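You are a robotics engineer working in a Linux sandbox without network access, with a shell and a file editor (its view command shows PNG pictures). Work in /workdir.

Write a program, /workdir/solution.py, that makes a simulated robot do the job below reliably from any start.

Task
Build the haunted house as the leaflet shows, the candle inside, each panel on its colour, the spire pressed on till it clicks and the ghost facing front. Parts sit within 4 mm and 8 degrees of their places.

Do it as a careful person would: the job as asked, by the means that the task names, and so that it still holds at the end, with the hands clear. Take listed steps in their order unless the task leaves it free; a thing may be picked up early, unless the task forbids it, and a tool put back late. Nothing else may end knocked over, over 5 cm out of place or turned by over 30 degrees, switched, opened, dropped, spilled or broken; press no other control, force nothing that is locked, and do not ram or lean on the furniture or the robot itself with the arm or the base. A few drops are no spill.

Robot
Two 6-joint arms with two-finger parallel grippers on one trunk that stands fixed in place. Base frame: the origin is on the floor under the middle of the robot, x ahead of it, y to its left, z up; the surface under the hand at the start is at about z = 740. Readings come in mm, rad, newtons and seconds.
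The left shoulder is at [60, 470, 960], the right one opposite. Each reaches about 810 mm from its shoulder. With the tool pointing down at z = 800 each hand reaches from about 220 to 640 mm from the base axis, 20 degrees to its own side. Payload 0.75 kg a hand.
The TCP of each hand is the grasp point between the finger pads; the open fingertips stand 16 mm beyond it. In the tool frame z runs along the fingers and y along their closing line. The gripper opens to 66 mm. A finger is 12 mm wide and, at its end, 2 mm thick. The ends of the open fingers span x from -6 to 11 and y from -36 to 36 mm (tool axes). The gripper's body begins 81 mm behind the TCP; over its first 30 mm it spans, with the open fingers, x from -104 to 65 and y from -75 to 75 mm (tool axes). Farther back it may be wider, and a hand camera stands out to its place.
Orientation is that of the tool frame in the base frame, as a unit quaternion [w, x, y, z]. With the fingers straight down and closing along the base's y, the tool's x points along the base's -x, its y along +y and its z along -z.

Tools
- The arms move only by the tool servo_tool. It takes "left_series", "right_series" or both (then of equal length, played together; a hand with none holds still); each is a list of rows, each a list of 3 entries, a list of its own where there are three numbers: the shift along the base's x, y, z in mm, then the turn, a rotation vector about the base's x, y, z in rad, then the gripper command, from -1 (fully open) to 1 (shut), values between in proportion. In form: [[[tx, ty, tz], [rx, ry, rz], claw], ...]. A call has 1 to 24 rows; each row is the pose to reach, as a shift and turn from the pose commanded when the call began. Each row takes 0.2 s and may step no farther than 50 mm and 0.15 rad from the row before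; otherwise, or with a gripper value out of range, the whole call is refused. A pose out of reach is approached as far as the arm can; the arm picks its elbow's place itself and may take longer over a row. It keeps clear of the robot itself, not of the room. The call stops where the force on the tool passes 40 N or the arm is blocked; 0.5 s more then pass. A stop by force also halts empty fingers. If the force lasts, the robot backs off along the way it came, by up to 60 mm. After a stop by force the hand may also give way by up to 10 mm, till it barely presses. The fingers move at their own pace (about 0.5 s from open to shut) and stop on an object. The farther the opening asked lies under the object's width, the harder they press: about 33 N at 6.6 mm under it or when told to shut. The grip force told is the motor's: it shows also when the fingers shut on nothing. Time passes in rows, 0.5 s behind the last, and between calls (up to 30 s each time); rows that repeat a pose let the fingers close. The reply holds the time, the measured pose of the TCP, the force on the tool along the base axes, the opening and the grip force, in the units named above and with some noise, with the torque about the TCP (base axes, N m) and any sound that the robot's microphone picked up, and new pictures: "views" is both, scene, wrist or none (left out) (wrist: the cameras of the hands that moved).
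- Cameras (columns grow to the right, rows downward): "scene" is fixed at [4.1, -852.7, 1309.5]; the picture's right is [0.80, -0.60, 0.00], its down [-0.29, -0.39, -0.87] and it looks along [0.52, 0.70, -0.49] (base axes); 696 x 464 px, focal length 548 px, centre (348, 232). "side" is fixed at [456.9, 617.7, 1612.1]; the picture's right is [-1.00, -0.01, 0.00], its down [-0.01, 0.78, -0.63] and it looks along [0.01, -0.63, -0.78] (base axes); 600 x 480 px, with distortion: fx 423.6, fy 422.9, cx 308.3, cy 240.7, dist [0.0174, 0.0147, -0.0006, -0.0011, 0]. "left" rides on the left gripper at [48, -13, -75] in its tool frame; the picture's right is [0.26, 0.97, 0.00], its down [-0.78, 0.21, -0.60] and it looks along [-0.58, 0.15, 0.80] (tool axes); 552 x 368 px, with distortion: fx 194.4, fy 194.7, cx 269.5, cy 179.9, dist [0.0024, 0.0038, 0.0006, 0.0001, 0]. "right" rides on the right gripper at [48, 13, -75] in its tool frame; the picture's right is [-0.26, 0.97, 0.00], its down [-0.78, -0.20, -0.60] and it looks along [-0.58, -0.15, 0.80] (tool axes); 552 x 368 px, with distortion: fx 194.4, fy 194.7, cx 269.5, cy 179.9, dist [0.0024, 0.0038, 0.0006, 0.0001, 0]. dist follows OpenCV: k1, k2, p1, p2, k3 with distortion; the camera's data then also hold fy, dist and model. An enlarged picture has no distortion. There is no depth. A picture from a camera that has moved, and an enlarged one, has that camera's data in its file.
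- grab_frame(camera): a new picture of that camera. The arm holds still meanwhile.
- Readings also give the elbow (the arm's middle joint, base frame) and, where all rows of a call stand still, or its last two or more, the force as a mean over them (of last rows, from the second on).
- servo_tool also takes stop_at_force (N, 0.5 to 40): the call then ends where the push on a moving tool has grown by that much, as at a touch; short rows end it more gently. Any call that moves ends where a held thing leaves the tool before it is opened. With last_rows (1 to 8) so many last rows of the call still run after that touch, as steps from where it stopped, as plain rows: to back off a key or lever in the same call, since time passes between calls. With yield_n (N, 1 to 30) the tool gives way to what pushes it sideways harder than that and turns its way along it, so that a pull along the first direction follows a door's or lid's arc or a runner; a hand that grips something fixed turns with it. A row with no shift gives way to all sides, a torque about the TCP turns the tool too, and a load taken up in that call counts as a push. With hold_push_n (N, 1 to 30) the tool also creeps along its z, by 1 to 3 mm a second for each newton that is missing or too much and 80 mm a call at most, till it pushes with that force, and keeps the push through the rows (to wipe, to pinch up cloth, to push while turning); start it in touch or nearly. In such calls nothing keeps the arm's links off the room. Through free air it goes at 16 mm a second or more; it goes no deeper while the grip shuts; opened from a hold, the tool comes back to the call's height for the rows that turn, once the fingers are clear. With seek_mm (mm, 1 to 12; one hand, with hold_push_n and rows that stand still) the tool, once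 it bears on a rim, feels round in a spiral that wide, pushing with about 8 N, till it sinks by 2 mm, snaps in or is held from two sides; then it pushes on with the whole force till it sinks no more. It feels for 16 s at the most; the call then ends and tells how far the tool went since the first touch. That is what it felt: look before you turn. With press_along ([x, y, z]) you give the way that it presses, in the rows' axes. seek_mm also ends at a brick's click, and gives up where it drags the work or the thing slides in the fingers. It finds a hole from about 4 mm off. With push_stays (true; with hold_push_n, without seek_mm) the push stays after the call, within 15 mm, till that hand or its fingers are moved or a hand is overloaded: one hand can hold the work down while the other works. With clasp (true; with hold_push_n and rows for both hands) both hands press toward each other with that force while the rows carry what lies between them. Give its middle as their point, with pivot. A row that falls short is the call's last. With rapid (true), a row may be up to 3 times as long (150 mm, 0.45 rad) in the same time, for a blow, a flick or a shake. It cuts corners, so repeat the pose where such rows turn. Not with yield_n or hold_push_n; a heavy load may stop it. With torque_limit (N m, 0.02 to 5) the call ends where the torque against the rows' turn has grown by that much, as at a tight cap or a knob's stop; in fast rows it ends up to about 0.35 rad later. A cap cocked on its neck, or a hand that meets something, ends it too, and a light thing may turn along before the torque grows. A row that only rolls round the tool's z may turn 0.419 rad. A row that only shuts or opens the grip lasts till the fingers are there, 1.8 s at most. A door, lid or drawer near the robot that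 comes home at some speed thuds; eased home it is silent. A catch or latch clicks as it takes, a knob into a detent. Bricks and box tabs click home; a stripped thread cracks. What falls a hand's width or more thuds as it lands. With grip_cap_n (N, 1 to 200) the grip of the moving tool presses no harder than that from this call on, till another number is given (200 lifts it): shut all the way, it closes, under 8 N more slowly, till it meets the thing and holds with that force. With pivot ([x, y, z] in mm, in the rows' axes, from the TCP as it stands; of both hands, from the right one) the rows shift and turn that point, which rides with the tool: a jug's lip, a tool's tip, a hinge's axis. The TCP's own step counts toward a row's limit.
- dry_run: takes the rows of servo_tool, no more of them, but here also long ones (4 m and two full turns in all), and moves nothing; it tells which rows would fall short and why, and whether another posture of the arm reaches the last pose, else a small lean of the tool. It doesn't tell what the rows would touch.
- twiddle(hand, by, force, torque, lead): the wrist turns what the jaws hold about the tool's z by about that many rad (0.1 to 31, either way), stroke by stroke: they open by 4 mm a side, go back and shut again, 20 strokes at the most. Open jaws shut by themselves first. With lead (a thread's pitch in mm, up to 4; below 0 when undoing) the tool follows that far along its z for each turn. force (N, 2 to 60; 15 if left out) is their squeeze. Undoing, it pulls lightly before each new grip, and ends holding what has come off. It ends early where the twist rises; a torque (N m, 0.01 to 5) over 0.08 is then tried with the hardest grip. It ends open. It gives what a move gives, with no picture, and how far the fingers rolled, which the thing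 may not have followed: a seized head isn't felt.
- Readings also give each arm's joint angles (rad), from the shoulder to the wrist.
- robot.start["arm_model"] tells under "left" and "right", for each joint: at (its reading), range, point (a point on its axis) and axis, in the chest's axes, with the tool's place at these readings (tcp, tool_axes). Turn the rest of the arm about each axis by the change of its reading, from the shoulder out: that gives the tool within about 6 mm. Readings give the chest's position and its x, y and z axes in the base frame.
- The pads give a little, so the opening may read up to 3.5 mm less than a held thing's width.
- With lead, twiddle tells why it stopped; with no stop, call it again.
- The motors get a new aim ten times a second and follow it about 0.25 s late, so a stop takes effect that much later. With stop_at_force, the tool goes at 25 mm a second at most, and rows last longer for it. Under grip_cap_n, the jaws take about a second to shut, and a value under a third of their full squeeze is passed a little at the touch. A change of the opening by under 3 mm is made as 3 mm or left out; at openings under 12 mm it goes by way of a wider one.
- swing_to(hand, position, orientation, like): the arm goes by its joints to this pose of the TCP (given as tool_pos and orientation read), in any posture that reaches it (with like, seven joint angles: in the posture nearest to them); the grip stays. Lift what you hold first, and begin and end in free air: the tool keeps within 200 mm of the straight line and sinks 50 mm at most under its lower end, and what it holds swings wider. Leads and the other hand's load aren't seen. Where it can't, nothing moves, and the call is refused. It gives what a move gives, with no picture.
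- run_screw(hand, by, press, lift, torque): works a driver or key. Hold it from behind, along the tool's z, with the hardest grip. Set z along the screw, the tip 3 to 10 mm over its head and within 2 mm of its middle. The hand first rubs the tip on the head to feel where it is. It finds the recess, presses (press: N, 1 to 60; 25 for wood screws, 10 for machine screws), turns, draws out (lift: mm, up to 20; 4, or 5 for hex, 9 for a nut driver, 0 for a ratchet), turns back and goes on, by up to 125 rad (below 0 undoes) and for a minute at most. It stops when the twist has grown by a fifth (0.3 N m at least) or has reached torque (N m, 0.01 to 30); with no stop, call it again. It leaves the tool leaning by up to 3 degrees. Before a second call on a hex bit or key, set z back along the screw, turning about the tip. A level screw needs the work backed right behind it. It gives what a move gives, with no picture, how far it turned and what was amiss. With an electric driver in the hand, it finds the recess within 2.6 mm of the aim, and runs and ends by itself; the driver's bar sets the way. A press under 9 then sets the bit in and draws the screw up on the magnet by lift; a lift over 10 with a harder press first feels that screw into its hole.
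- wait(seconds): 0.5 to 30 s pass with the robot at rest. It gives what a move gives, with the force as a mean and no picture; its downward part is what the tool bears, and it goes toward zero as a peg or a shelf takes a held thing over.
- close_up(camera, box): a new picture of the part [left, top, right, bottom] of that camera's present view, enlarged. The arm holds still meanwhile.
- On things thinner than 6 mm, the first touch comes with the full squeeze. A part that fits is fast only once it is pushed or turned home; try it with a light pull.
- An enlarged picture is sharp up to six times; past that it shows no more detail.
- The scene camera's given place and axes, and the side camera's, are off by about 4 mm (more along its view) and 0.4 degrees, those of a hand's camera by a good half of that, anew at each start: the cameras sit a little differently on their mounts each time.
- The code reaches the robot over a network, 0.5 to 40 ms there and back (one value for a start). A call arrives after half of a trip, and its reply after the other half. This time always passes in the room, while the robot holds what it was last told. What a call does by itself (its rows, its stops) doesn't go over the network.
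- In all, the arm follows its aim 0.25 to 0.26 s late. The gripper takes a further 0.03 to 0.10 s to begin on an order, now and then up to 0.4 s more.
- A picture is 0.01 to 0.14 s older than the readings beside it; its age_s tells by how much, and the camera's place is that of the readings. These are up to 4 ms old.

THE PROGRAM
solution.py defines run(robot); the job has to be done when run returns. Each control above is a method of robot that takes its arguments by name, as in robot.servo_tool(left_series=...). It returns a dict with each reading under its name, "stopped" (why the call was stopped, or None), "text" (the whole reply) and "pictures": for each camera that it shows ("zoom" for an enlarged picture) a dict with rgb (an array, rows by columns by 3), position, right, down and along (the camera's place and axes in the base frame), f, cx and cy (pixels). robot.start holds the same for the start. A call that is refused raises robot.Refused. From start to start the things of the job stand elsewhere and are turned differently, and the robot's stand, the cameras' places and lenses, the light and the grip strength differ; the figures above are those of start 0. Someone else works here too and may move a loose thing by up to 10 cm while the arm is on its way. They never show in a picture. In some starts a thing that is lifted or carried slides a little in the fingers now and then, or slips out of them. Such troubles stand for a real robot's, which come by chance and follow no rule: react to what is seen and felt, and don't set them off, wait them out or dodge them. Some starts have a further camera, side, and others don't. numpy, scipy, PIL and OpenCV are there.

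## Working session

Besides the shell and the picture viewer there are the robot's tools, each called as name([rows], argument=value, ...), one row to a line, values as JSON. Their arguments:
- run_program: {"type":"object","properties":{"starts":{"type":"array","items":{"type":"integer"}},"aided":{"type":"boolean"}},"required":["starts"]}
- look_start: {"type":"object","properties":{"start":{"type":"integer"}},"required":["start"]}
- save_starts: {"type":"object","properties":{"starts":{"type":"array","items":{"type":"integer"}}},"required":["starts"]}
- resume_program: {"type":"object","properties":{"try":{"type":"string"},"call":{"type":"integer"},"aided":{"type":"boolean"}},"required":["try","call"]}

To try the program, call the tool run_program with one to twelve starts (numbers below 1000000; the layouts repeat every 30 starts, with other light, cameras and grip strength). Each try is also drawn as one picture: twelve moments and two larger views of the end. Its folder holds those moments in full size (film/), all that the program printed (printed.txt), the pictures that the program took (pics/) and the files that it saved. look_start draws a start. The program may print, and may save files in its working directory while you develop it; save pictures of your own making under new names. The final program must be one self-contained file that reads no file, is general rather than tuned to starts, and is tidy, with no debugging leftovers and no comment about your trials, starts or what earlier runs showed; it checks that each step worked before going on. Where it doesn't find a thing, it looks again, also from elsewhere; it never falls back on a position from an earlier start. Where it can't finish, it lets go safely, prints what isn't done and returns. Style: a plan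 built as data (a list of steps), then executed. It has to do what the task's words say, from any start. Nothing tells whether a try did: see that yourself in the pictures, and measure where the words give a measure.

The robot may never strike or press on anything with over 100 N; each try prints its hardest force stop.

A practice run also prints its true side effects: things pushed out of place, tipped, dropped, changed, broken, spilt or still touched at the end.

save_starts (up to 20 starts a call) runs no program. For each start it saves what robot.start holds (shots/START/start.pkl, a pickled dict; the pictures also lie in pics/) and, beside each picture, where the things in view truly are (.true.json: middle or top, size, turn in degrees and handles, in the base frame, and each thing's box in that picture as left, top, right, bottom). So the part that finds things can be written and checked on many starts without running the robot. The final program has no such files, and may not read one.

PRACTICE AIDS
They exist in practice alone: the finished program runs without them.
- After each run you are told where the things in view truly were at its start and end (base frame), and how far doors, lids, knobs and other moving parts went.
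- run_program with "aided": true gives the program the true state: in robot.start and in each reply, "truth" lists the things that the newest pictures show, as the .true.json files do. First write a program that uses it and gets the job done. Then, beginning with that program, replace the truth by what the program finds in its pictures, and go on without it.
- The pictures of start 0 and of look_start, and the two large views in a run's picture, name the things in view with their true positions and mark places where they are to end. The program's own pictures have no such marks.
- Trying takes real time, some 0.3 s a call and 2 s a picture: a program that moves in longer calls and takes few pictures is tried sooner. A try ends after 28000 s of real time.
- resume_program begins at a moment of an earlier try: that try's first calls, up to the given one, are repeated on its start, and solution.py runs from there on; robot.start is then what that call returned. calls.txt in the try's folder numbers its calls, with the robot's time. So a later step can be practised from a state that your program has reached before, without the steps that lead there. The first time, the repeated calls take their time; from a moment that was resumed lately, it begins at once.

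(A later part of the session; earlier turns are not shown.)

View /workdir/start0/pics/000_side.png

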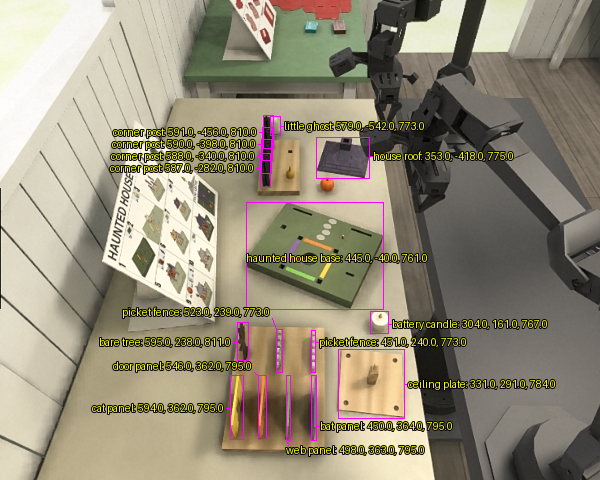

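```bash
cd /workdir && ls -la . src dev && wc -l src/*.py && cat src/a_math.py
```

```text
.:
total 44
drwxr-xr-x  9 agent agent 4096 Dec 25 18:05 .
drwxr-xr-x 22 root  root  4096 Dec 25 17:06 ..
drwxr-xr-x  3 agent agent 4096 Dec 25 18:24 dev
drwxr-xr-x  2 agent agent 4096 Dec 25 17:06 pics
drwxr-xr-x 12 agent agent 4096 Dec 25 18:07 runs
drwxr-xr-x 42 agent agent 4096 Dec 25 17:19 shots
-rw-r--r--  1 agent agent 2380 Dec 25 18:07 solution.py
drwxr-xr-x  2 agent agent 4096 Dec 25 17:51 src
drwxr-xr-x  3 agent agent 4096 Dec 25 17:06 start0
drwxr-xr-x  2 agent agent 4096 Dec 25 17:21 v

dev:
total 10900
drwxr-xr-x 3 agent agent     4096 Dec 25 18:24 .
drwxr-xr-x 9 agent agent     4096 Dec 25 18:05 ..
-rw-r--r-- 1 agent agent 11004849 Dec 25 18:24 W.pkl
drwxr-xr-x 2 agent agent     4096 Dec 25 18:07 __pycache__
-rw-r--r-- 1 agent agent    47788 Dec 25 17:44 cal.pkl
-rw-r--r-- 1 agent agent      116 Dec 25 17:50 core.py
-rw-r--r-- 1 agent agent     3483 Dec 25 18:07 dbg.py
-rw-r--r-- 1 agent agent      406 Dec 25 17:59 lay.py
-rw-r--r-- 1 agent agent      754 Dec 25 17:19 mont.py
-rw-r--r-- 1 agent agent      908 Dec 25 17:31 plot.py
-rw-r--r-- 1 agent agent     1997 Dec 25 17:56 rect.py
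-rw-r--r-- 1 agent agent      804 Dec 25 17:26 t1.py
-rw-r--r-- 1 agent agent     1407 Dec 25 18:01 t10.py
-rw-r--r-- 1 agent agent     2645 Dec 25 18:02 t11.py
-rw-r--r-- 1 agent agent      930 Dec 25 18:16 t12.py
-rw-r--r-- 1 agent agent     1279 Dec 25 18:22 t13.py
-rw-r--r-- 1 agent agent     1983 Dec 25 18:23 t14.py
-rw-r--r-- 1 agent agent     1927 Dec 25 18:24 t15.py
-rw-r--r-- 1 agent agent      479 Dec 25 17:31 t2.py
-rw-r--r-- 1 agent agent     4301 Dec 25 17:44 t3.py
-rw-r--r-- 1 agent agent     1953 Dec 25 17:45 t4.py
-rw-r--r-- 1 agent agent      896 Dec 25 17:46 t5.py
-rw-r--r-- 1 agent agent      306 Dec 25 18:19 t6.py
-rw-r--r-- 1 agent agent      478 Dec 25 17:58 t7.py
-rw-r--r-- 1 agent agent     1644 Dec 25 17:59 t8.py
-rw-r--r-- 1 agent agent     1767 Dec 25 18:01 t9.py
-rw-r--r-- 1 agent agent     3257 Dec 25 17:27 xl.py

src:
total 60
drwxr-xr-x 2 agent agent  4096 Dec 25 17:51 .
drwxr-xr-x 9 agent agent  4096 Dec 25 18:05 ..
-rw-r--r-- 1 agent agent  7124 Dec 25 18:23 a_math.py
-rw-r--r-- 1 agent agent  7409 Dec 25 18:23 b_models.py
-rw-r--r-- 1 agent agent 15620 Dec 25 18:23 c_world.py
-rw-r--r-- 1 agent agent 12579 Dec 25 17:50 d_see.py
-rw-r--r-- 1 agent agent  3608 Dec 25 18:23 e_scene.py
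  206 src/a_math.py
  151 src/b_models.py
  336 src/c_world.py
  239 src/d_see.py
   73 src/e_scene.py
 1005 total
"""Builds the haunted house kit with two soft arms and their hand cameras.

Every thing is modelled as convex solids. Their outlines are fitted to the hand cameras' pictures,
and one Kalman filter holds the things' poses together with the arms' calibration. The job itself
is the list PLAN at the end of this file. Lengths are in mm, angles in rad unless named degrees.
"""
import functools
import itertools
from dataclasses import dataclass

import cv2
import numpy as np
from scipy.spatial import ConvexHull
from scipy.spatial.transform import Rotation

DEG = np.pi / 180
UP = np.array([0.0, 0.0, 1.0])


class Trouble(Exception):
    """A step did not work out."""


# ---------------------------------------------------------------- poses

def rot_x(a):
    c, s = np.cos(a), np.sin(a)
    return np.array([[1, 0, 0], [0, c, -s], [0, s, c]])


def rot_y(a):
    c, s = np.cos(a), np.sin(a)
    return np.array([[c, 0, s], [0, 1, 0], [-s, 0, c]])


def rot_z(a):
    c, s = np.cos(a), np.sin(a)
    return np.array([[c, -s, 0], [s, c, 0], [0, 0, 1]])


def rotation(vector):
    return cv2.Rodrigues(np.asarray(vector, float))[0]


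def rotvec(R):
    return Rotation.from_matrix(R).as_rotvec()


def pose(p=(0, 0, 0), R=np.eye(3)):
    T = np.eye(4)
    T[:3, :3], T[:3, 3] = R, p
    return T


def flat_pose(x, y, z, yaw=0.0):
    return pose((x, y, z), rot_z(yaw))


def inverse(T):
    return pose(-T[:3, :3].T @ T[:3, 3], T[:3, :3].T)


def apply(T, points):
    return np.asarray(points) @ T[:3, :3].T + T[:3, 3]


def raised(T, height):
    return pose(height * UP) @ T


def yaw_of(T):
    return np.arctan2(T[1, 0], T[0, 0])


def from_twist(x):
    return pose(x[:3], rotation(x[3:]))


def to_twist(T):
    return np.r_[T[:3, 3], rotvec(T[:3, :3])]


def gap(A, B):
    """The shift and the turn from pose A to pose B, in the axes they are given in."""
    return np.r_[B[:3, 3] - A[:3, 3], rotvec(B[:3, :3] @ A[:3, :3].T)]


def between(A, B, share):
    x = gap(A, B) * share
    return pose(A[:3, 3] + x[:3], rotation(x[3:]) @ A[:3, :3])


def adjoint(T):
    """Maps a twist in the frame T to the frame that T is given in."""
    A = np.zeros((6, 6))
    A[:3, :3] = A[3:, 3:] = T[:3, :3]
    A[:3, 3:] = np.cross(T[:3, 3], T[:3, :3].T).T
    return A


def unit(v):
    return v / (np.linalg.norm(v, axis=-1, keepdims=True) + 1e-12)


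def norm(v):
    return float(np.linalg.norm(v))


def spread(shift, lift, tilt, turn):
    """Standard deviations of a pose: sideways and upward in mm, tilt and turn in degrees."""
    return np.array([shift, shift, lift, tilt * DEG, tilt * DEG, turn * DEG])


def tool_axes(heading, tilt):
    """The tool pointing down, then tilted so that its fingers lean towards the heading."""
    return rot_z(heading) @ rot_y(np.pi - tilt)


# ---------------------------------------------------------------- solids

class Solid:
    """A convex piece of a thing, with its colour; without one it only hides and obstructs."""

    def __init__(self, points, colour=None, sharp=True):
        points = np.asarray(points, float)
        hull = ConvexHull(points)
        faces = hull.equations
        self.planes = faces[np.unique(faces.round(5), axis=0, return_index=True)[1]]
        self.corners = points[hull.vertices]
        self.middle, self.half = (self.corners.min(0) + self.corners.max(0)) / 2, np.ptp(self.corners, axis=0) / 2
        self.radius = np.linalg.norm(self.corners - self.middle, axis=1).max()
        self.colour = None if colour is None else np.log(np.array(colour, float) + BLACK_LEVEL)
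        self.sharp = sharp
        ends, normals = [], []
        for i, triangle in enumerate(hull.simplices):
            for k, j in enumerate(hull.neighbors[i]):
                if j > i and faces[i, :3] @ faces[j, :3] < 0.99999:
                    ends.append(points[np.delete(triangle, k)])
                    normals.append(faces[[i, j], :3])
        self.ends, self.normals = np.array(ends), np.array(normals)
        self.triangles, self.triangle_normals = points[hull.simplices], faces[:, :3]

    def distance(self, points):
        """How far the points lie outside at the least; negative inside."""
        return (points @ self.planes[:, :3].T + self.planes[:, 3]).max(-1)

    def ridges(self, spacing):
        """The corners, and points along the sharp edges."""
        sharp = (self.normals[:, 0] * self.normals[:, 1]).sum(1) < 0.85
        return np.concatenate([self.corners] + [np.linspace(a, b, int(norm(b - a) / spacing) + 2) for a, b in self.ends[sharp]])

    def hit(self, eye, rays):
        """The distance along each ray to this solid (inf for a miss), and the normal there."""
        slope = rays @ self.planes[:, :3].T
        reach = -(self.planes[:, :3] @ eye + self.planes[:, 3]) / np.where(slope == 0, 1e-12, slope)
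        entries = np.where(slope < 0, reach, -np.inf)
        enter, leave = entries.max(1), np.where(slope >= 0, reach, np.inf).min(1)
        return (np.where((enter < leave) & (leave > 0), np.maximum(enter, 0), np.inf),
                self.planes[entries.argmax(1), :3])


BLACK_LEVEL = 14.0


def block(size, z0, z1, colour=None, at=(0, 0), sharp=True):
    return loft([(z0, *size), (z1, *size)], colour, at, sharp)


def loft(sections, colour=None, at=(0, 0), sharp=True):
    """The hull of rectangles (z, length, width)."""
    return Solid([(at[0] + i * a / 2, at[1] + j * b / 2, z)
                  for z, a, b in sections for i in (-1, 1) for j in (-1, 1)], colour, sharp)


def lathe(rings, colour=None, at=(0, 0), squash=1.0, sides=24, sharp=True):
    """The hull of circles (z, radius)."""
    turns = np.arange(sides) * 2 * np.pi / sides
    grow = 2 / (1 + np.cos(np.pi / sides))
    return Solid([(at[0] + r * grow * np.cos(t), at[1] + squash * r * grow * np.sin(t), z)
                  for z, r in rings for t in turns], colour, sharp)


def slab(outline, thickness, colour=None, y=0.0, sharp=True):
    """An upright board with this outline (x, z)."""
    return Solid([(x, y + j * thickness / 2, z) for x, z in outline for j in (-1, 1)], colour, sharp)


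def skin(solids, spacing):
    """Points spread over the outside of the solids, with their normals and their solids' numbers."""
    points, normals, owners = [], [], []
    random = np.random.default_rng(0)
    for k, solid in enumerate(solids):
        a, b, c = solid.triangles.transpose(1, 0, 2)
        area = np.linalg.norm(np.cross(b - a, c - a), axis=1) / 2
        count = max(4, int(area.sum() / spacing ** 2))
        pick = np.searchsorted(area.cumsum(), (np.arange(count) + 0.5) / count * area.sum())
        weights = random.dirichlet(np.ones(3), count)
        p, n = np.einsum('ij,ijk->ik', weights, solid.triangles[pick]), solid.triangle_normals[pick]
        outside = np.ones(count, bool)
        for other in solids:
            if other is not solid:
                outside &= other.distance(p + 0.01 * n) > 0
        points.append(p[outside])
        normals.append(n[outside])
        owners.append(np.full(outside.sum(), k))
    return np.concatenate(points), np.concatenate(normals), np.concatenate(owners)
```

```bash
cd /workdir && cat src/b_models.py
```

```text
# ---------------------------------------------------------------- the kit

TABLE_Z, BOARD_Z, LAWN_Z = 740.0, 760.0, 770.0
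TABLE = (185, 176, 145)
LAWN, HOLE, STONE, WOOD = (100, 110, 75), (22, 23, 17), (180, 170, 155), (200, 160, 110)
ORANGE, GREEN, YELLOW, PURPLE = (235, 130, 55), (130, 195, 80), (230, 195, 60), (135, 85, 165)
BLACK, SLATE, BARK, WHITE = (52, 50, 50), (85, 75, 95), (110, 80, 68), (235, 232, 215)
GOLD, RIND, WAX, FLAME = (220, 165, 50), (235, 105, 35), (225, 220, 195), (230, 170, 60)


@dataclass
class Model:
    """A thing's shape, with z up from the plane that it sits on when it is in its place."""
    solids: list
    turns: int = 1          # in how many turns about z it looks the same; 0 if it is round
    entry: float = 0.0      # how far it goes down from the first touch until it sits
    grasps: list = ()

    def __post_init__(self):
        self.corners = np.concatenate([solid.corners for solid in self.solids])
        self.middle = (self.corners.min(0) + self.corners.max(0)) / 2
        self.points, self.normals, self.owners = skin(self.solids, np.ptp(self.corners, axis=0).max() / 20)
        cloud = np.concatenate([skin(self.solids, 7)[0]] + [solid.ridges(3.5) for solid in self.solids])
        self.cloud = cloud[np.unique(np.round(cloud / 3), axis=0, return_index=True)[1]]


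@dataclass
class Grasp:
    pose: np.ndarray        # of the tool, in the thing's frame
    width: float
    cost: float


def grasps(spots, width, headings, tilts, cost=0.0):
    """Grasps with the pads on these spots (x, z), the fingers closing level and across the heading."""
    found = []
    for (x, z), heading, tilt in itertools.product(spots, headings, tilts):
        R = tool_axes(heading * DEG, tilt * DEG)
        found.append(Grasp(pose(np.array([x, 0, z]) - R @ PAD, R), width, cost + 0.3 * (tilt < -5)))
    return found


PAD = np.array([2.5, 0.0, 7.0])
QUARTERS, HALVES, AROUND = range(0, 360, 90), (0, 180), range(0, 360, 20)
TILTS = range(-70, 71, 10)


def tenon(length, width, depth, colour, chamfer=2.0):
    return loft([(-depth, length - 2 * chamfer, width - 2 * chamfer), (3 - depth, length, width), (0, length, width)], colour)


def holes(size, places, z=0.0):
    return [block(size, z - 1, z + 0.02, HOLE, at) for at in places]


def base_model():
    solids = [block((280, 220), -30, 0, LAWN), lathe([(-1, 19.8), (0.02, 19.8)], (45, 48, 35), (0, 40), sides=32),
              lathe([(0, 3), (9, 3), (13, 1.5)], (160, 120, 80), (-50, -56), sides=12, sharp=False)]
    solids += holes((12.8, 12.8), [(-50, -10), (50, -10), (-50, 90), (50, 90), (106, -25.6)])
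    solids += holes((20.8, 6.8), [(-108, 40)]) + holes((56.8, 6.8), [(-85, -95), (85, -95)])
    solids += [block((76, 10), -1, 0.3, ORANGE, (0, -10)), block((76, 10), -1, 0.3, GREEN, (0, 90)),
               block((10, 76), -1, 0.3, YELLOW, (-50, 40)), block((10, 76), -1, 0.3, PURPLE, (50, 40))]
    solids += [lathe([(-1, 11), (0.3, 11)], STONE, at, squash=8.5 / 11)
               for at in ((3, -34.5), (-3, -55.5), (3, -76.5), (-3, -97.5))]
    return Model(solids)


def candle_model():
    return Model([lathe([(0, 17), (2, 19), (34.5, 19), (36, 17.5)], WAX, sides=32),
                  lathe([(36, 2.1), (42, 4.2), (50, 2.4), (55, 0.4)], FLAME, sides=12)],
                 0, 8, grasps([(0, 25)], 38, AROUND, TILTS))


def post_model():
    return Model([block((20, 20), 0, 100, BLACK), tenon(12, 12, 13, BLACK),
                  lathe([(100, 4), (106, 4), (113, 1.9)], BLACK, sides=16)],
                 4, 13, grasps([(0, 76)], 20, QUARTERS, TILTS))


def panel_model(colour):
    return Model([loft([(0, 85, 2), (3, 89, 4), (99, 89, 4)], colour)],
                 2, 100, grasps([(0, 83)], 4, HALVES, TILTS) + grasps([(-16, 85), (16, 85)], 4, HALVES, TILTS, 0.2))


def ceiling_model():
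    solids = [block((130, 130), 0, 5, WOOD), loft([(5, 16, 16), (63, 16, 16), (69, 10.2, 10.2)], WOOD),
              lathe([(69, 3.9), (83, 3.9), (88, 2)], WOOD, sides=16)]
    solids += [lathe([(4, 5), (5.02, 5)], (95, 80, 60), (x, y), sides=16) for x in (-50, 50) for y in (-50, 50)]
    return Model(solids, 4, 13, grasps([(0, 42)], 16, QUARTERS, TILTS))


def roof_model():
    return Model([loft([(0, 148, 148), (46, 32, 32)], SLATE), block((32, 32), 46, 70, BLACK)] + holes((16.8, 16.8), [(0, 0)], 70),
                 4, 83, grasps([(0, 59)], 32, QUARTERS, TILTS))


def spire_model():
    return Model([lathe([(0, 11.7), (14.5, 12), (18, 9.5), (22.5, 3.7)], GOLD), lathe([(22.5, 3.7), (40, 1.2)], GOLD, sides=12)],
                 0, 13, grasps([(0, 12.5)], 24, AROUND, TILTS))


def pumpkin_model():
    body = [(0, 12), (1.5, 15), (7, 18.7), (13, 20.3), (20, 20.3), (27, 18.7), (31.5, 15), (33, 11)]
    return Model([lathe(body, RIND), lathe([(33, 2.9), (40, 2)], (60, 65, 35), sides=8)],
                 0, 13, grasps([(0, 17)], 41, AROUND, TILTS))


def ghost_model():
    face = [Solid(apply(pose((x, -y, z), rot_x(np.pi / 2)), lathe([(-3, r), (0, r)], sides=12).corners), HOLE)
            for x, y, z, r in ((-4.5, 14.2, 39, 2.2), (4.5, 14.2, 39, 2.2), (0, 14.6, 28, 2.5))]
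    return Model([lathe([(22, 14.2), (35, 13.7), (42, 12.7), (48, 11), (52.5, 6.5), (54, 3)], WHITE),
                  lathe([(0, 16.3), (22, 14.2)], WHITE, sharp=False), tenon(12, 12, 12, WHITE)] + face,
                 1, 12, grasps([(0, 28)], 28, AROUND, range(-130, 131, 10)))


def tree_model():
    outlines = [[(-15.8, 0), (15.8, 0), (7, 20.5), (-7, 20.5)], [(-7, 20.5), (7, 20.5), (4.3, 80), (-4.3, 80)],
                [(-4.3, 80), (4.3, 80), (0, 115)]]
    for branch in ([(5.9, 44.5), (18.6, 52), (26.7, 71.5), (5.4, 55)], [(4.8, 69.5), (14.5, 76.5), (20.3, 96), (4.3, 80)]):
        outlines += [branch, [(-x, z) for x, z in branch]]
    return Model([slab(outline, 6, BARK) for outline in outlines] + [tenon(20, 6, 13, BARK, 1.5)], 2, 13,
                 grasps([(0, 52), (0, 77)], 6, HALVES, TILTS) + grasps([(0, 33)], 13, (90, 270), (50, 60, 70), 0.5))


def fence_model():
    solids = [block((80, 6), 0, 5, WHITE), block((80, 6), 20.5, 25.5, WHITE), tenon(56, 6, 13, WHITE, 1.5)]
    solids += [loft([(0, 8.2, 5.4), (33, 8.2, 5.4), (40, 0.4, 0.4)], WHITE, (x, 0)) for x in (np.arange(6) - 2.5) * 13.9]
    return Model(solids, 2, 13, grasps([(0, 23)], 6, HALVES, TILTS) + grasps([(-21, 23), (21, 23)], 6, HALVES, TILTS, 0.3))


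def post_rack_model():
    return Model([block((230, 120), -20, 0, WOOD, (0, -35))] + holes((12.8, 12.8), [(x, 0) for x in (-87, -29, 29, 87)] + [(57, -67)]))


def panel_rack_model():
    return Model([block((248, 190), -20, 0, WOOD)] + holes((89.8, 4.8), [(-62, y) for y in (-72, -24, 24, 72)])
                 + holes((56.8, 6.8), [(62, -72), (62, 0)]) + holes((20.8, 6.8), [(62, 72)]))


@functools.lru_cache(None)
def gripper_solids(opening):
    """The fingers, then the rest of the hand, in the tool frame."""
    def box(xs, ys, zs):
        return Solid(list(itertools.product(xs, ys, zs)))
    fingers = [Solid([(x, side * (opening / 2 + y), z) for z, xs, thickness in
                      ((17, (-3, 8.5), 2), (-42, (-25, 30), 22), (-71, (-20, 24), 25)) for x in xs for y in (0, thickness)])
               for side in (-1, 1)]
    return fingers + [box((-23, 16), (-76, 76), (-71, -96)), box((38, 66), (-26, 26), (-64, -91)),
                      box((-105, -25), (-24, 24), (-93, -136)), box((-33, 33), (-33, 33), (-96, -230))]
```

```bash
cd /workdir && cat src/c_world.py
```

```text
# ---------------------------------------------------------------- what is known

class Belief:
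    """One Kalman filter over the errors of all arms and things."""

    def __init__(self):
        self.cover = np.zeros((0, 0))
        self.members = []

    def enrol(self, member, deviations):
        n, k = len(self.cover), len(deviations)
        self.cover = np.pad(self.cover, (0, k))
        member.span = np.arange(n, n + k)
        self.members.append(member)
        self.forget(member.span, deviations)

    def forget(self, span, deviations):
        self.cover[span, :] = self.cover[:, span] = 0
        self.cover[span, span] = np.square(deviations)

    def loosen(self, span, deviations):
        self.cover[span, span] += np.square(deviations)

    def correct(self, H, measured, information, noise):
        """Takes in a measured twist H x, known with this information and this further noise."""
        S = H @ self.cover @ H.T + noise
        weight = np.linalg.solve(np.eye(6) + information @ S, information)
        lever = self.cover @ H.T
        step = lever @ weight @ measured
        self.cover = self.cover - lever @ weight @ lever.T
        self.cover = (self.cover + self.cover.T) / 2
        for member in self.members:
            member.absorb(step[member.span])


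class Thing:
    """A rigid thing, posed relative to its holder: the room (None), another thing or an arm."""

    def __init__(self, belief, name, model):
        self.belief, self.name, self.model = belief, name, model
        self.holder, self.local, self.found = None, np.eye(4), False
        belief.enrol(self, np.zeros(6))

    @property
    def pose(self):
        return self.local if self.holder is None else self.holder.pose @ self.local

    def put(self, holder, local, deviations):
        self.holder, self.local, self.found = holder, local, True
        self.belief.forget(self.span, deviations)

    def hand_to(self, holder, deviations):
        self.put(holder, self.pose if holder is None else inverse(holder.pose) @ self.pose, deviations)

    def absorb(self, step):
        self.local = self.local @ from_twist(step)

    def jacobian(self):
        """How the filter's errors move this thing, as twists in the base frame."""
        J = np.zeros((6, len(self.belief.cover))) if self.holder is None else self.holder.jacobian()
        J[:, self.span] = adjoint(self.pose)
        return J


# ---------------------------------------------------------------- the arms

class Chain:
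    """An arm's nominal kinematics: waist, shoulder, elbow, forearm roll, wrist pitch and roll."""

    def __init__(self, model, chest):
        real = [0, 1, 3, 4, 5, 6]
        points, at = np.array(model['point']), np.array(model['at'])[real]
        self.limits = np.array(model['range'])[real]
        self.shoulder = points[1] + chest
        self.sign = np.sign(model['axis'][0][2])
        self.upper = (rot_z(self.sign * at[0]) @ rot_y(at[1])).T @ (points[3] - points[1]) * [1, 0, 1]
        self.lean = np.arctan2(self.upper[0], self.upper[2])
        self.fore = norm(points[5] - points[3])
        self.hand = norm(np.array(model['tcp']) - points[5])

    def links(self, q):
        """The tool's pose, and a point on each joint's axis with the axis."""
        s = self.sign
        A = rot_z(s * q[0])
        elbow = self.shoulder + A @ rot_y(q[1]) @ self.upper
        B = A @ rot_y(q[1] + q[2])
        wrist = elbow + B[:, 2] * self.fore
        C = B @ rot_z(s * q[3])
        R = C @ rot_y(q[4]) @ rot_z(s * q[5])
        return (pose(wrist + R[:, 2] * self.hand, R),
                np.array([self.shoulder, self.shoulder, elbow, wrist, wrist, wrist]),
                np.array([s * UP, A[:, 1], A[:, 1], s * B[:, 2], C[:, 1], s * R[:, 2]]))

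    def forward(self, q):
        return self.links(q)[0]

    def jacobian(self, q, point):
        """The shift of a point that rides with the tool, and the tool's turn, for each joint."""
        _, pivots, axes = self.links(q)
        return np.c_[np.cross(axes, point - pivots), axes].T

    def angles(self, T):
        """The joint angles for tool poses, with the elbow up and the wrist bent forward."""
        w = T[..., :3, 3] - T[..., :3, 2] * self.hand - self.shoulder
        upper, s = norm(self.upper), self.sign
        bend = np.arccos(np.clip(((w * w).sum(-1) - upper ** 2 - self.fore ** 2) / (2 * upper * self.fore), -1, 1))
        heading = np.arctan2(w[..., 1], w[..., 0])
        pitch = (np.arctan2(np.hypot(w[..., 0], w[..., 1]), w[..., 2])
                 - np.arctan2(self.fore * np.sin(bend), upper + self.fore * np.cos(bend)))
        ch, sh, cp, sp = (f(a)[..., None] for a in (heading, pitch + bend) for f in (np.cos, np.sin))
        ahead = ch * T[..., 0, :3] + sh * T[..., 1, :3]
        x, y, z = cp * ahead - sp * T[..., 2, :3], ch * T[..., 1, :3] - sh * T[..., 0, :3], sp * ahead + cp * T[..., 2, :3]
        return np.stack([s * heading, pitch - self.lean, bend + self.lean, s * np.arctan2(y[..., 2], x[..., 2]),
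                         np.arccos(np.clip(z[..., 2], -1, 1)), s * np.arctan2(z[..., 1], -z[..., 0])], -1)

    def strain(self, q):
        """How awkward postures are: stretched, near a singular wrist or twisted; inf beyond the limits."""
        bend, pitch = q[..., 2] - self.lean, q[..., 4]
        allowed = ((q > self.limits[:, 0] + 0.1) & (q < self.limits[:, 1] - 0.1)).all(-1)
        allowed &= (bend > 0.2) & (pitch > 0.22) & (pitch < 1.85 + 0.4 * np.cos(q[..., 5]))
        cost = (np.maximum(0.8 - bend, 0) / 0.3) ** 2 + (np.maximum(0.7 - pitch, 0) / 0.3) ** 2
        return np.where(allowed, cost + 0.08 * q[..., 3] ** 2 + 0.04 * q[..., 5] ** 2, np.inf)

    def weight(self, q):
        """Roughly the torque of the arm's own weight on each joint, in N m."""
        T, pivots, axes = self.links(q)
        shoulder, elbow, wrist = pivots[1:4]
        masses = [(0.8, shoulder + 0.7 * (elbow - shoulder), 2), (0.73, elbow + 0.63 * (wrist - elbow), 4),
                  (0.9, apply(T, (-5, 0, -120)), 6)]
        torque = np.zeros(6)
        for mass, centre, joints in masses:
            arm = centre - pivots[:joints]
            torque[:joints] += 9.81e-3 * mass * (arm[:, 0] * axes[:joints, 1] - arm[:, 1] * axes[:joints, 0])
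        return torque


class Arm:
    """One arm: its readings, what it truly does, and moves that make up for its joints' friction."""

    ZERO, SAG, SLACK, STAND, MOUNT = (slice(k, k + 6) for k in range(0, 30, 6))
    SLACK_SIZE = np.array([1.2, 0.8, 0.8, 1.5, 1.5, 2.0]) * 1e-3
    STIFFNESS = np.array([100.0, 130.0, 110.0, 25.0, 25.0, 10.0])

    def __init__(self, robot, belief, side):
        self.robot, self.belief, self.side = robot, belief, side
        start = robot.start
        model = start['arm_model'][side]
        self.chain = Chain(model, np.array(start['chest position']))
        self.errors = np.zeros(30)
        belief.enrol(self, np.r_[np.array([1.2, 0.6, 0.6, 3, 3, 3]) * DEG, 0, 5e-4, 1e-3, 5e-3, 5e-3, 5e-3,
                                 self.SLACK_SIZE, spread(4, 3, 0.3, 0), spread(1.8, 1.8, 0.25, 0.25)])
        self.lens = start['pictures'][side]
        self.read(start)
        self.q = np.array(model['at'])[[0, 1, 3, 4, 5, 6]]
        self.mount = inverse(self.chain.forward(self.q)) @ camera_pose(self.lens)
        self.command = self.chain.forward(self.q)
        self.in_step = False
        self.band_shift = np.zeros((2, 6))
        self.claw, self.held = -1.0, None

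    # what it truly does

    def read(self, reply):
        side = self.side
        self.opening, self.grip_force = reply[side + '_opening'], reply[side + '_grip_force']
        self.force = np.array(reply.get(side + '_mean force', reply[side + '_ft_force']))
        self.q = np.array(reply[side + '_joint angles'])[[0, 1, 3, 4, 5, 6]]
        self.refine(pose(reply[side + '_tool_pos'],
                         Rotation.from_quat(np.roll(reply[side + '_orientation'], -1)).as_matrix()), 1e-3)

    def refine(self, T, angle_noise):
        """Sharpens the rounded joint readings by the tool pose that was read with them."""
        scale = np.r_[[1 / 0.1] * 3, [1 / angle_noise] * 3]
        J = self.chain.jacobian(self.q, T[:3, 3]) * scale[:, None]
        miss = gap(self.chain.forward(self.q), T) * scale
        self.q = self.q + np.linalg.solve(J.T @ J + np.eye(6) / 1e-3 ** 2, J.T @ miss)

    def true_angles(self, q):
        e = self.errors
        return q + e[self.ZERO] + e[self.SLACK] + e[self.SAG] * self.chain.weight(q)

    def stand(self):
        return pose(self.chain.shoulder) @ from_twist(self.errors[self.STAND]) @ pose(-self.chain.shoulder)

    def pose_at(self, q):
        return self.stand() @ self.chain.forward(self.true_angles(q))

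    @property
    def pose(self):
        return self.pose_at(self.q)

    @property
    def eye(self):
        """The camera's true pose in the tool frame."""
        return self.mount @ from_twist(self.errors[self.MOUNT])

    def absorb(self, step):
        self.errors += step

    def jacobian(self, of_camera=False):
        J = np.zeros((6, len(self.belief.cover)))
        joints = self.chain.jacobian(self.true_angles(self.q), np.zeros(3))
        J[:, self.span] = np.c_[joints, joints * self.chain.weight(self.q), joints, adjoint(pose(self.chain.shoulder)),
                                adjoint(self.pose @ self.eye) * of_camera]
        return J

    def posture(self, T):
        """The readings at which the tool truly has this pose."""
        angles = self.chain.angles(inverse(self.stand()) @ T)
        return 2 * angles - self.true_angles(angles)

    def strain(self, poses):
        return self.chain.strain(self.chain.angles(inverse(self.stand()) @ poses) - self.errors[self.ZERO])

    # moving

    def band(self, q):
        """How far each joint reads off its command while it rises (row 0) and falls (row 1)."""
        w = self.chain.weight(q)
        return self.band_shift + 1e-3 * np.array([[-2.5, -2 + 1.1 * w[1], -6, -3 + 8 * w[3], -4 + 8 * w[4], -4],
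                                                  [2.5, 6 + 4.9 * w[1], 12, 3 + 8 * w[3], 6 + 8 * w[4], 4]])

    def lag(self):
        """How far each joint reads off its command now."""
        J = self.chain.jacobian(self.q, self.command[:3, 3])
        scale = np.r_[1, 1, 1, 200, 200, 200]
        lag = np.zeros(6)
        for _ in range(3):
            miss = gap(self.command, self.chain.forward(self.q - lag)) * scale
            lag += np.linalg.solve((J.T * scale ** 2) @ J + 25 * np.eye(6), (J.T * scale) @ miss)
        return lag

    def moved(self, reply):
        before = self.q
        self.read(reply)
        keep = np.exp(-np.abs(self.q - before).max() / 0.15) * 0.9
        span = self.span[self.SLACK]
        self.errors[self.SLACK] *= keep
        self.belief.cover[span, :] *= keep
        self.belief.cover[:, span] *= keep
        self.belief.loosen(span, self.SLACK_SIZE * np.sqrt(1 - keep ** 2))
        self.stopped, self.text = reply['stopped'], reply['text']
        if self.stopped:
            self.in_step = False

    def swing(self, q):
        """Goes to these readings by the joints, through free air."""
        band = self.band(q)
        aim = q - np.where(q > self.q, band[0], band[1])
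        T = self.chain.forward(aim)
        reply = self.robot.swing_to(hand=self.side, position=T[:3, 3].tolist(), like=np.insert(aim, 2, 0).tolist(),
                                    orientation=np.roll(Rotation.from_matrix(T[:3, :3]).as_quat(), 1).tolist())
        self.command, self.in_step = T, True
        self.moved(reply)

    def play(self, commands, claws=None, **options):
        """Sends commanded tool poses as rows; False if the robot stopped them."""
        claws = [self.claw] * len(commands) if claws is None else claws
        rows, last = [], self.command
        for T, claw in zip(commands, claws):
            x = gap(last, T)
            parts = int(max(norm(x[:3]) / 48, norm(x[3:]) / 0.14)) + 1
            rows += [(between(last, T, (k + 1) / parts), claw) for k in range(parts)]
            last = T
        for first in range(0, len(rows), 24):
            series = [[*np.reshape(gap(self.command, T), (2, 3)).tolist(), float(claw)] for T, claw in rows[first:first + 24]]
            reply = self.robot.servo_tool(**{self.side + '_series': series}, **options)
            self.command, self.claw = rows[first:first + 24][-1]
            self.moved(reply)
            if self.stopped:
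                return False
        return True

    def follow(self, path, free=True, push=np.zeros(3), rest=1):
        """Leads the joints through these readings, each one ahead by its friction and by a push."""
        lag = self.lag()
        if not self.in_step:
            band = self.band(self.q)
            lag = np.clip(lag, band[0], band[1]) if free else lag
            self.command = self.chain.forward(self.q - lag)
        path = np.array([self.q] + list(path))
        ways, commands = np.zeros(6), []
        for k in range(1, len(path)):
            ahead = path[min(k + 2, len(path) - 1)] - path[k - 1]
            ways = np.where(np.abs(ahead) > 6e-4, np.sign(ahead), ways)
            band = self.band(path[k])
            wanted = np.where(ways > 0, band[0], np.where(ways < 0, band[1], np.clip(lag, band[0], band[1])))
            if k == 1 and np.abs(wanted - lag).max() > 8e-3:
                commands.append(self.chain.forward(path[0] - lag - 0.9 * (wanted - lag)))
            lag = wanted
            give = self.chain.jacobian(path[k], self.chain.forward(path[k])[:3, 3])[:3].T @ push / 1e3 / self.STIFFNESS
            commands.append(self.chain.forward(path[k] - lag + give))
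        done = self.play(commands + commands[-1:] * rest)
        if done and free:
            slid = (self.q - path[0]) * ways > 1.5e-3
            miss = np.clip(self.q - path[-1], -0.006, 0.006)
            for row, way in enumerate((1, -1)):
                stuck = (ways == way) & ~slid & (miss * way < -1.5e-3)
                self.band_shift[row] += 0.5 * miss * ((ways == way) & slid | stuck)
        return done

    def line(self, goal, step, start=None):
        """Readings along the straight line to a true pose, or None where it can't be followed."""
        q = self.q if start is None else start
        origin = self.pose_at(q)
        x = gap(origin, goal)
        count = int(max(norm(x[:3]), norm(x[3:]) * 250) / step) + 1
        path = []
        for k in range(count):
            last, q = q, self.posture(between(origin, goal, (k + 1) / count))
            if q[2] < self.chain.lean + 0.05 or np.abs(q - last).max() > 0.5:
                return None
            path.append(q)
        return path

    def glide(self, goal, step=12.0, **options):
        path = self.line(goal, step)
        if path is None:
            raise Trouble(f'the {self.side} arm cannot follow its line')
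        return self.follow(path, **options)

    def settle(self, goal, point=np.zeros(3), sideways=0.5, upward=1.5, tries=5):
        """Corrects until a point of the tool is this near its aim; True if it got there."""
        for attempt in range(tries + 1):
            miss = apply(goal, point) - apply(self.pose, point)
            if norm(miss[:2]) < sideways and abs(miss[2]) < upward and norm(gap(self.pose, goal)[3:]) < 0.012:
                return True
            if attempt < tries:
                self.glide(goal)
        return False

    def fingers(self, opening, rows=2):
        claw = float(np.clip(1 - opening / 33, -1, 1))
        self.play([self.command] * rows, [claw] * rows)
```

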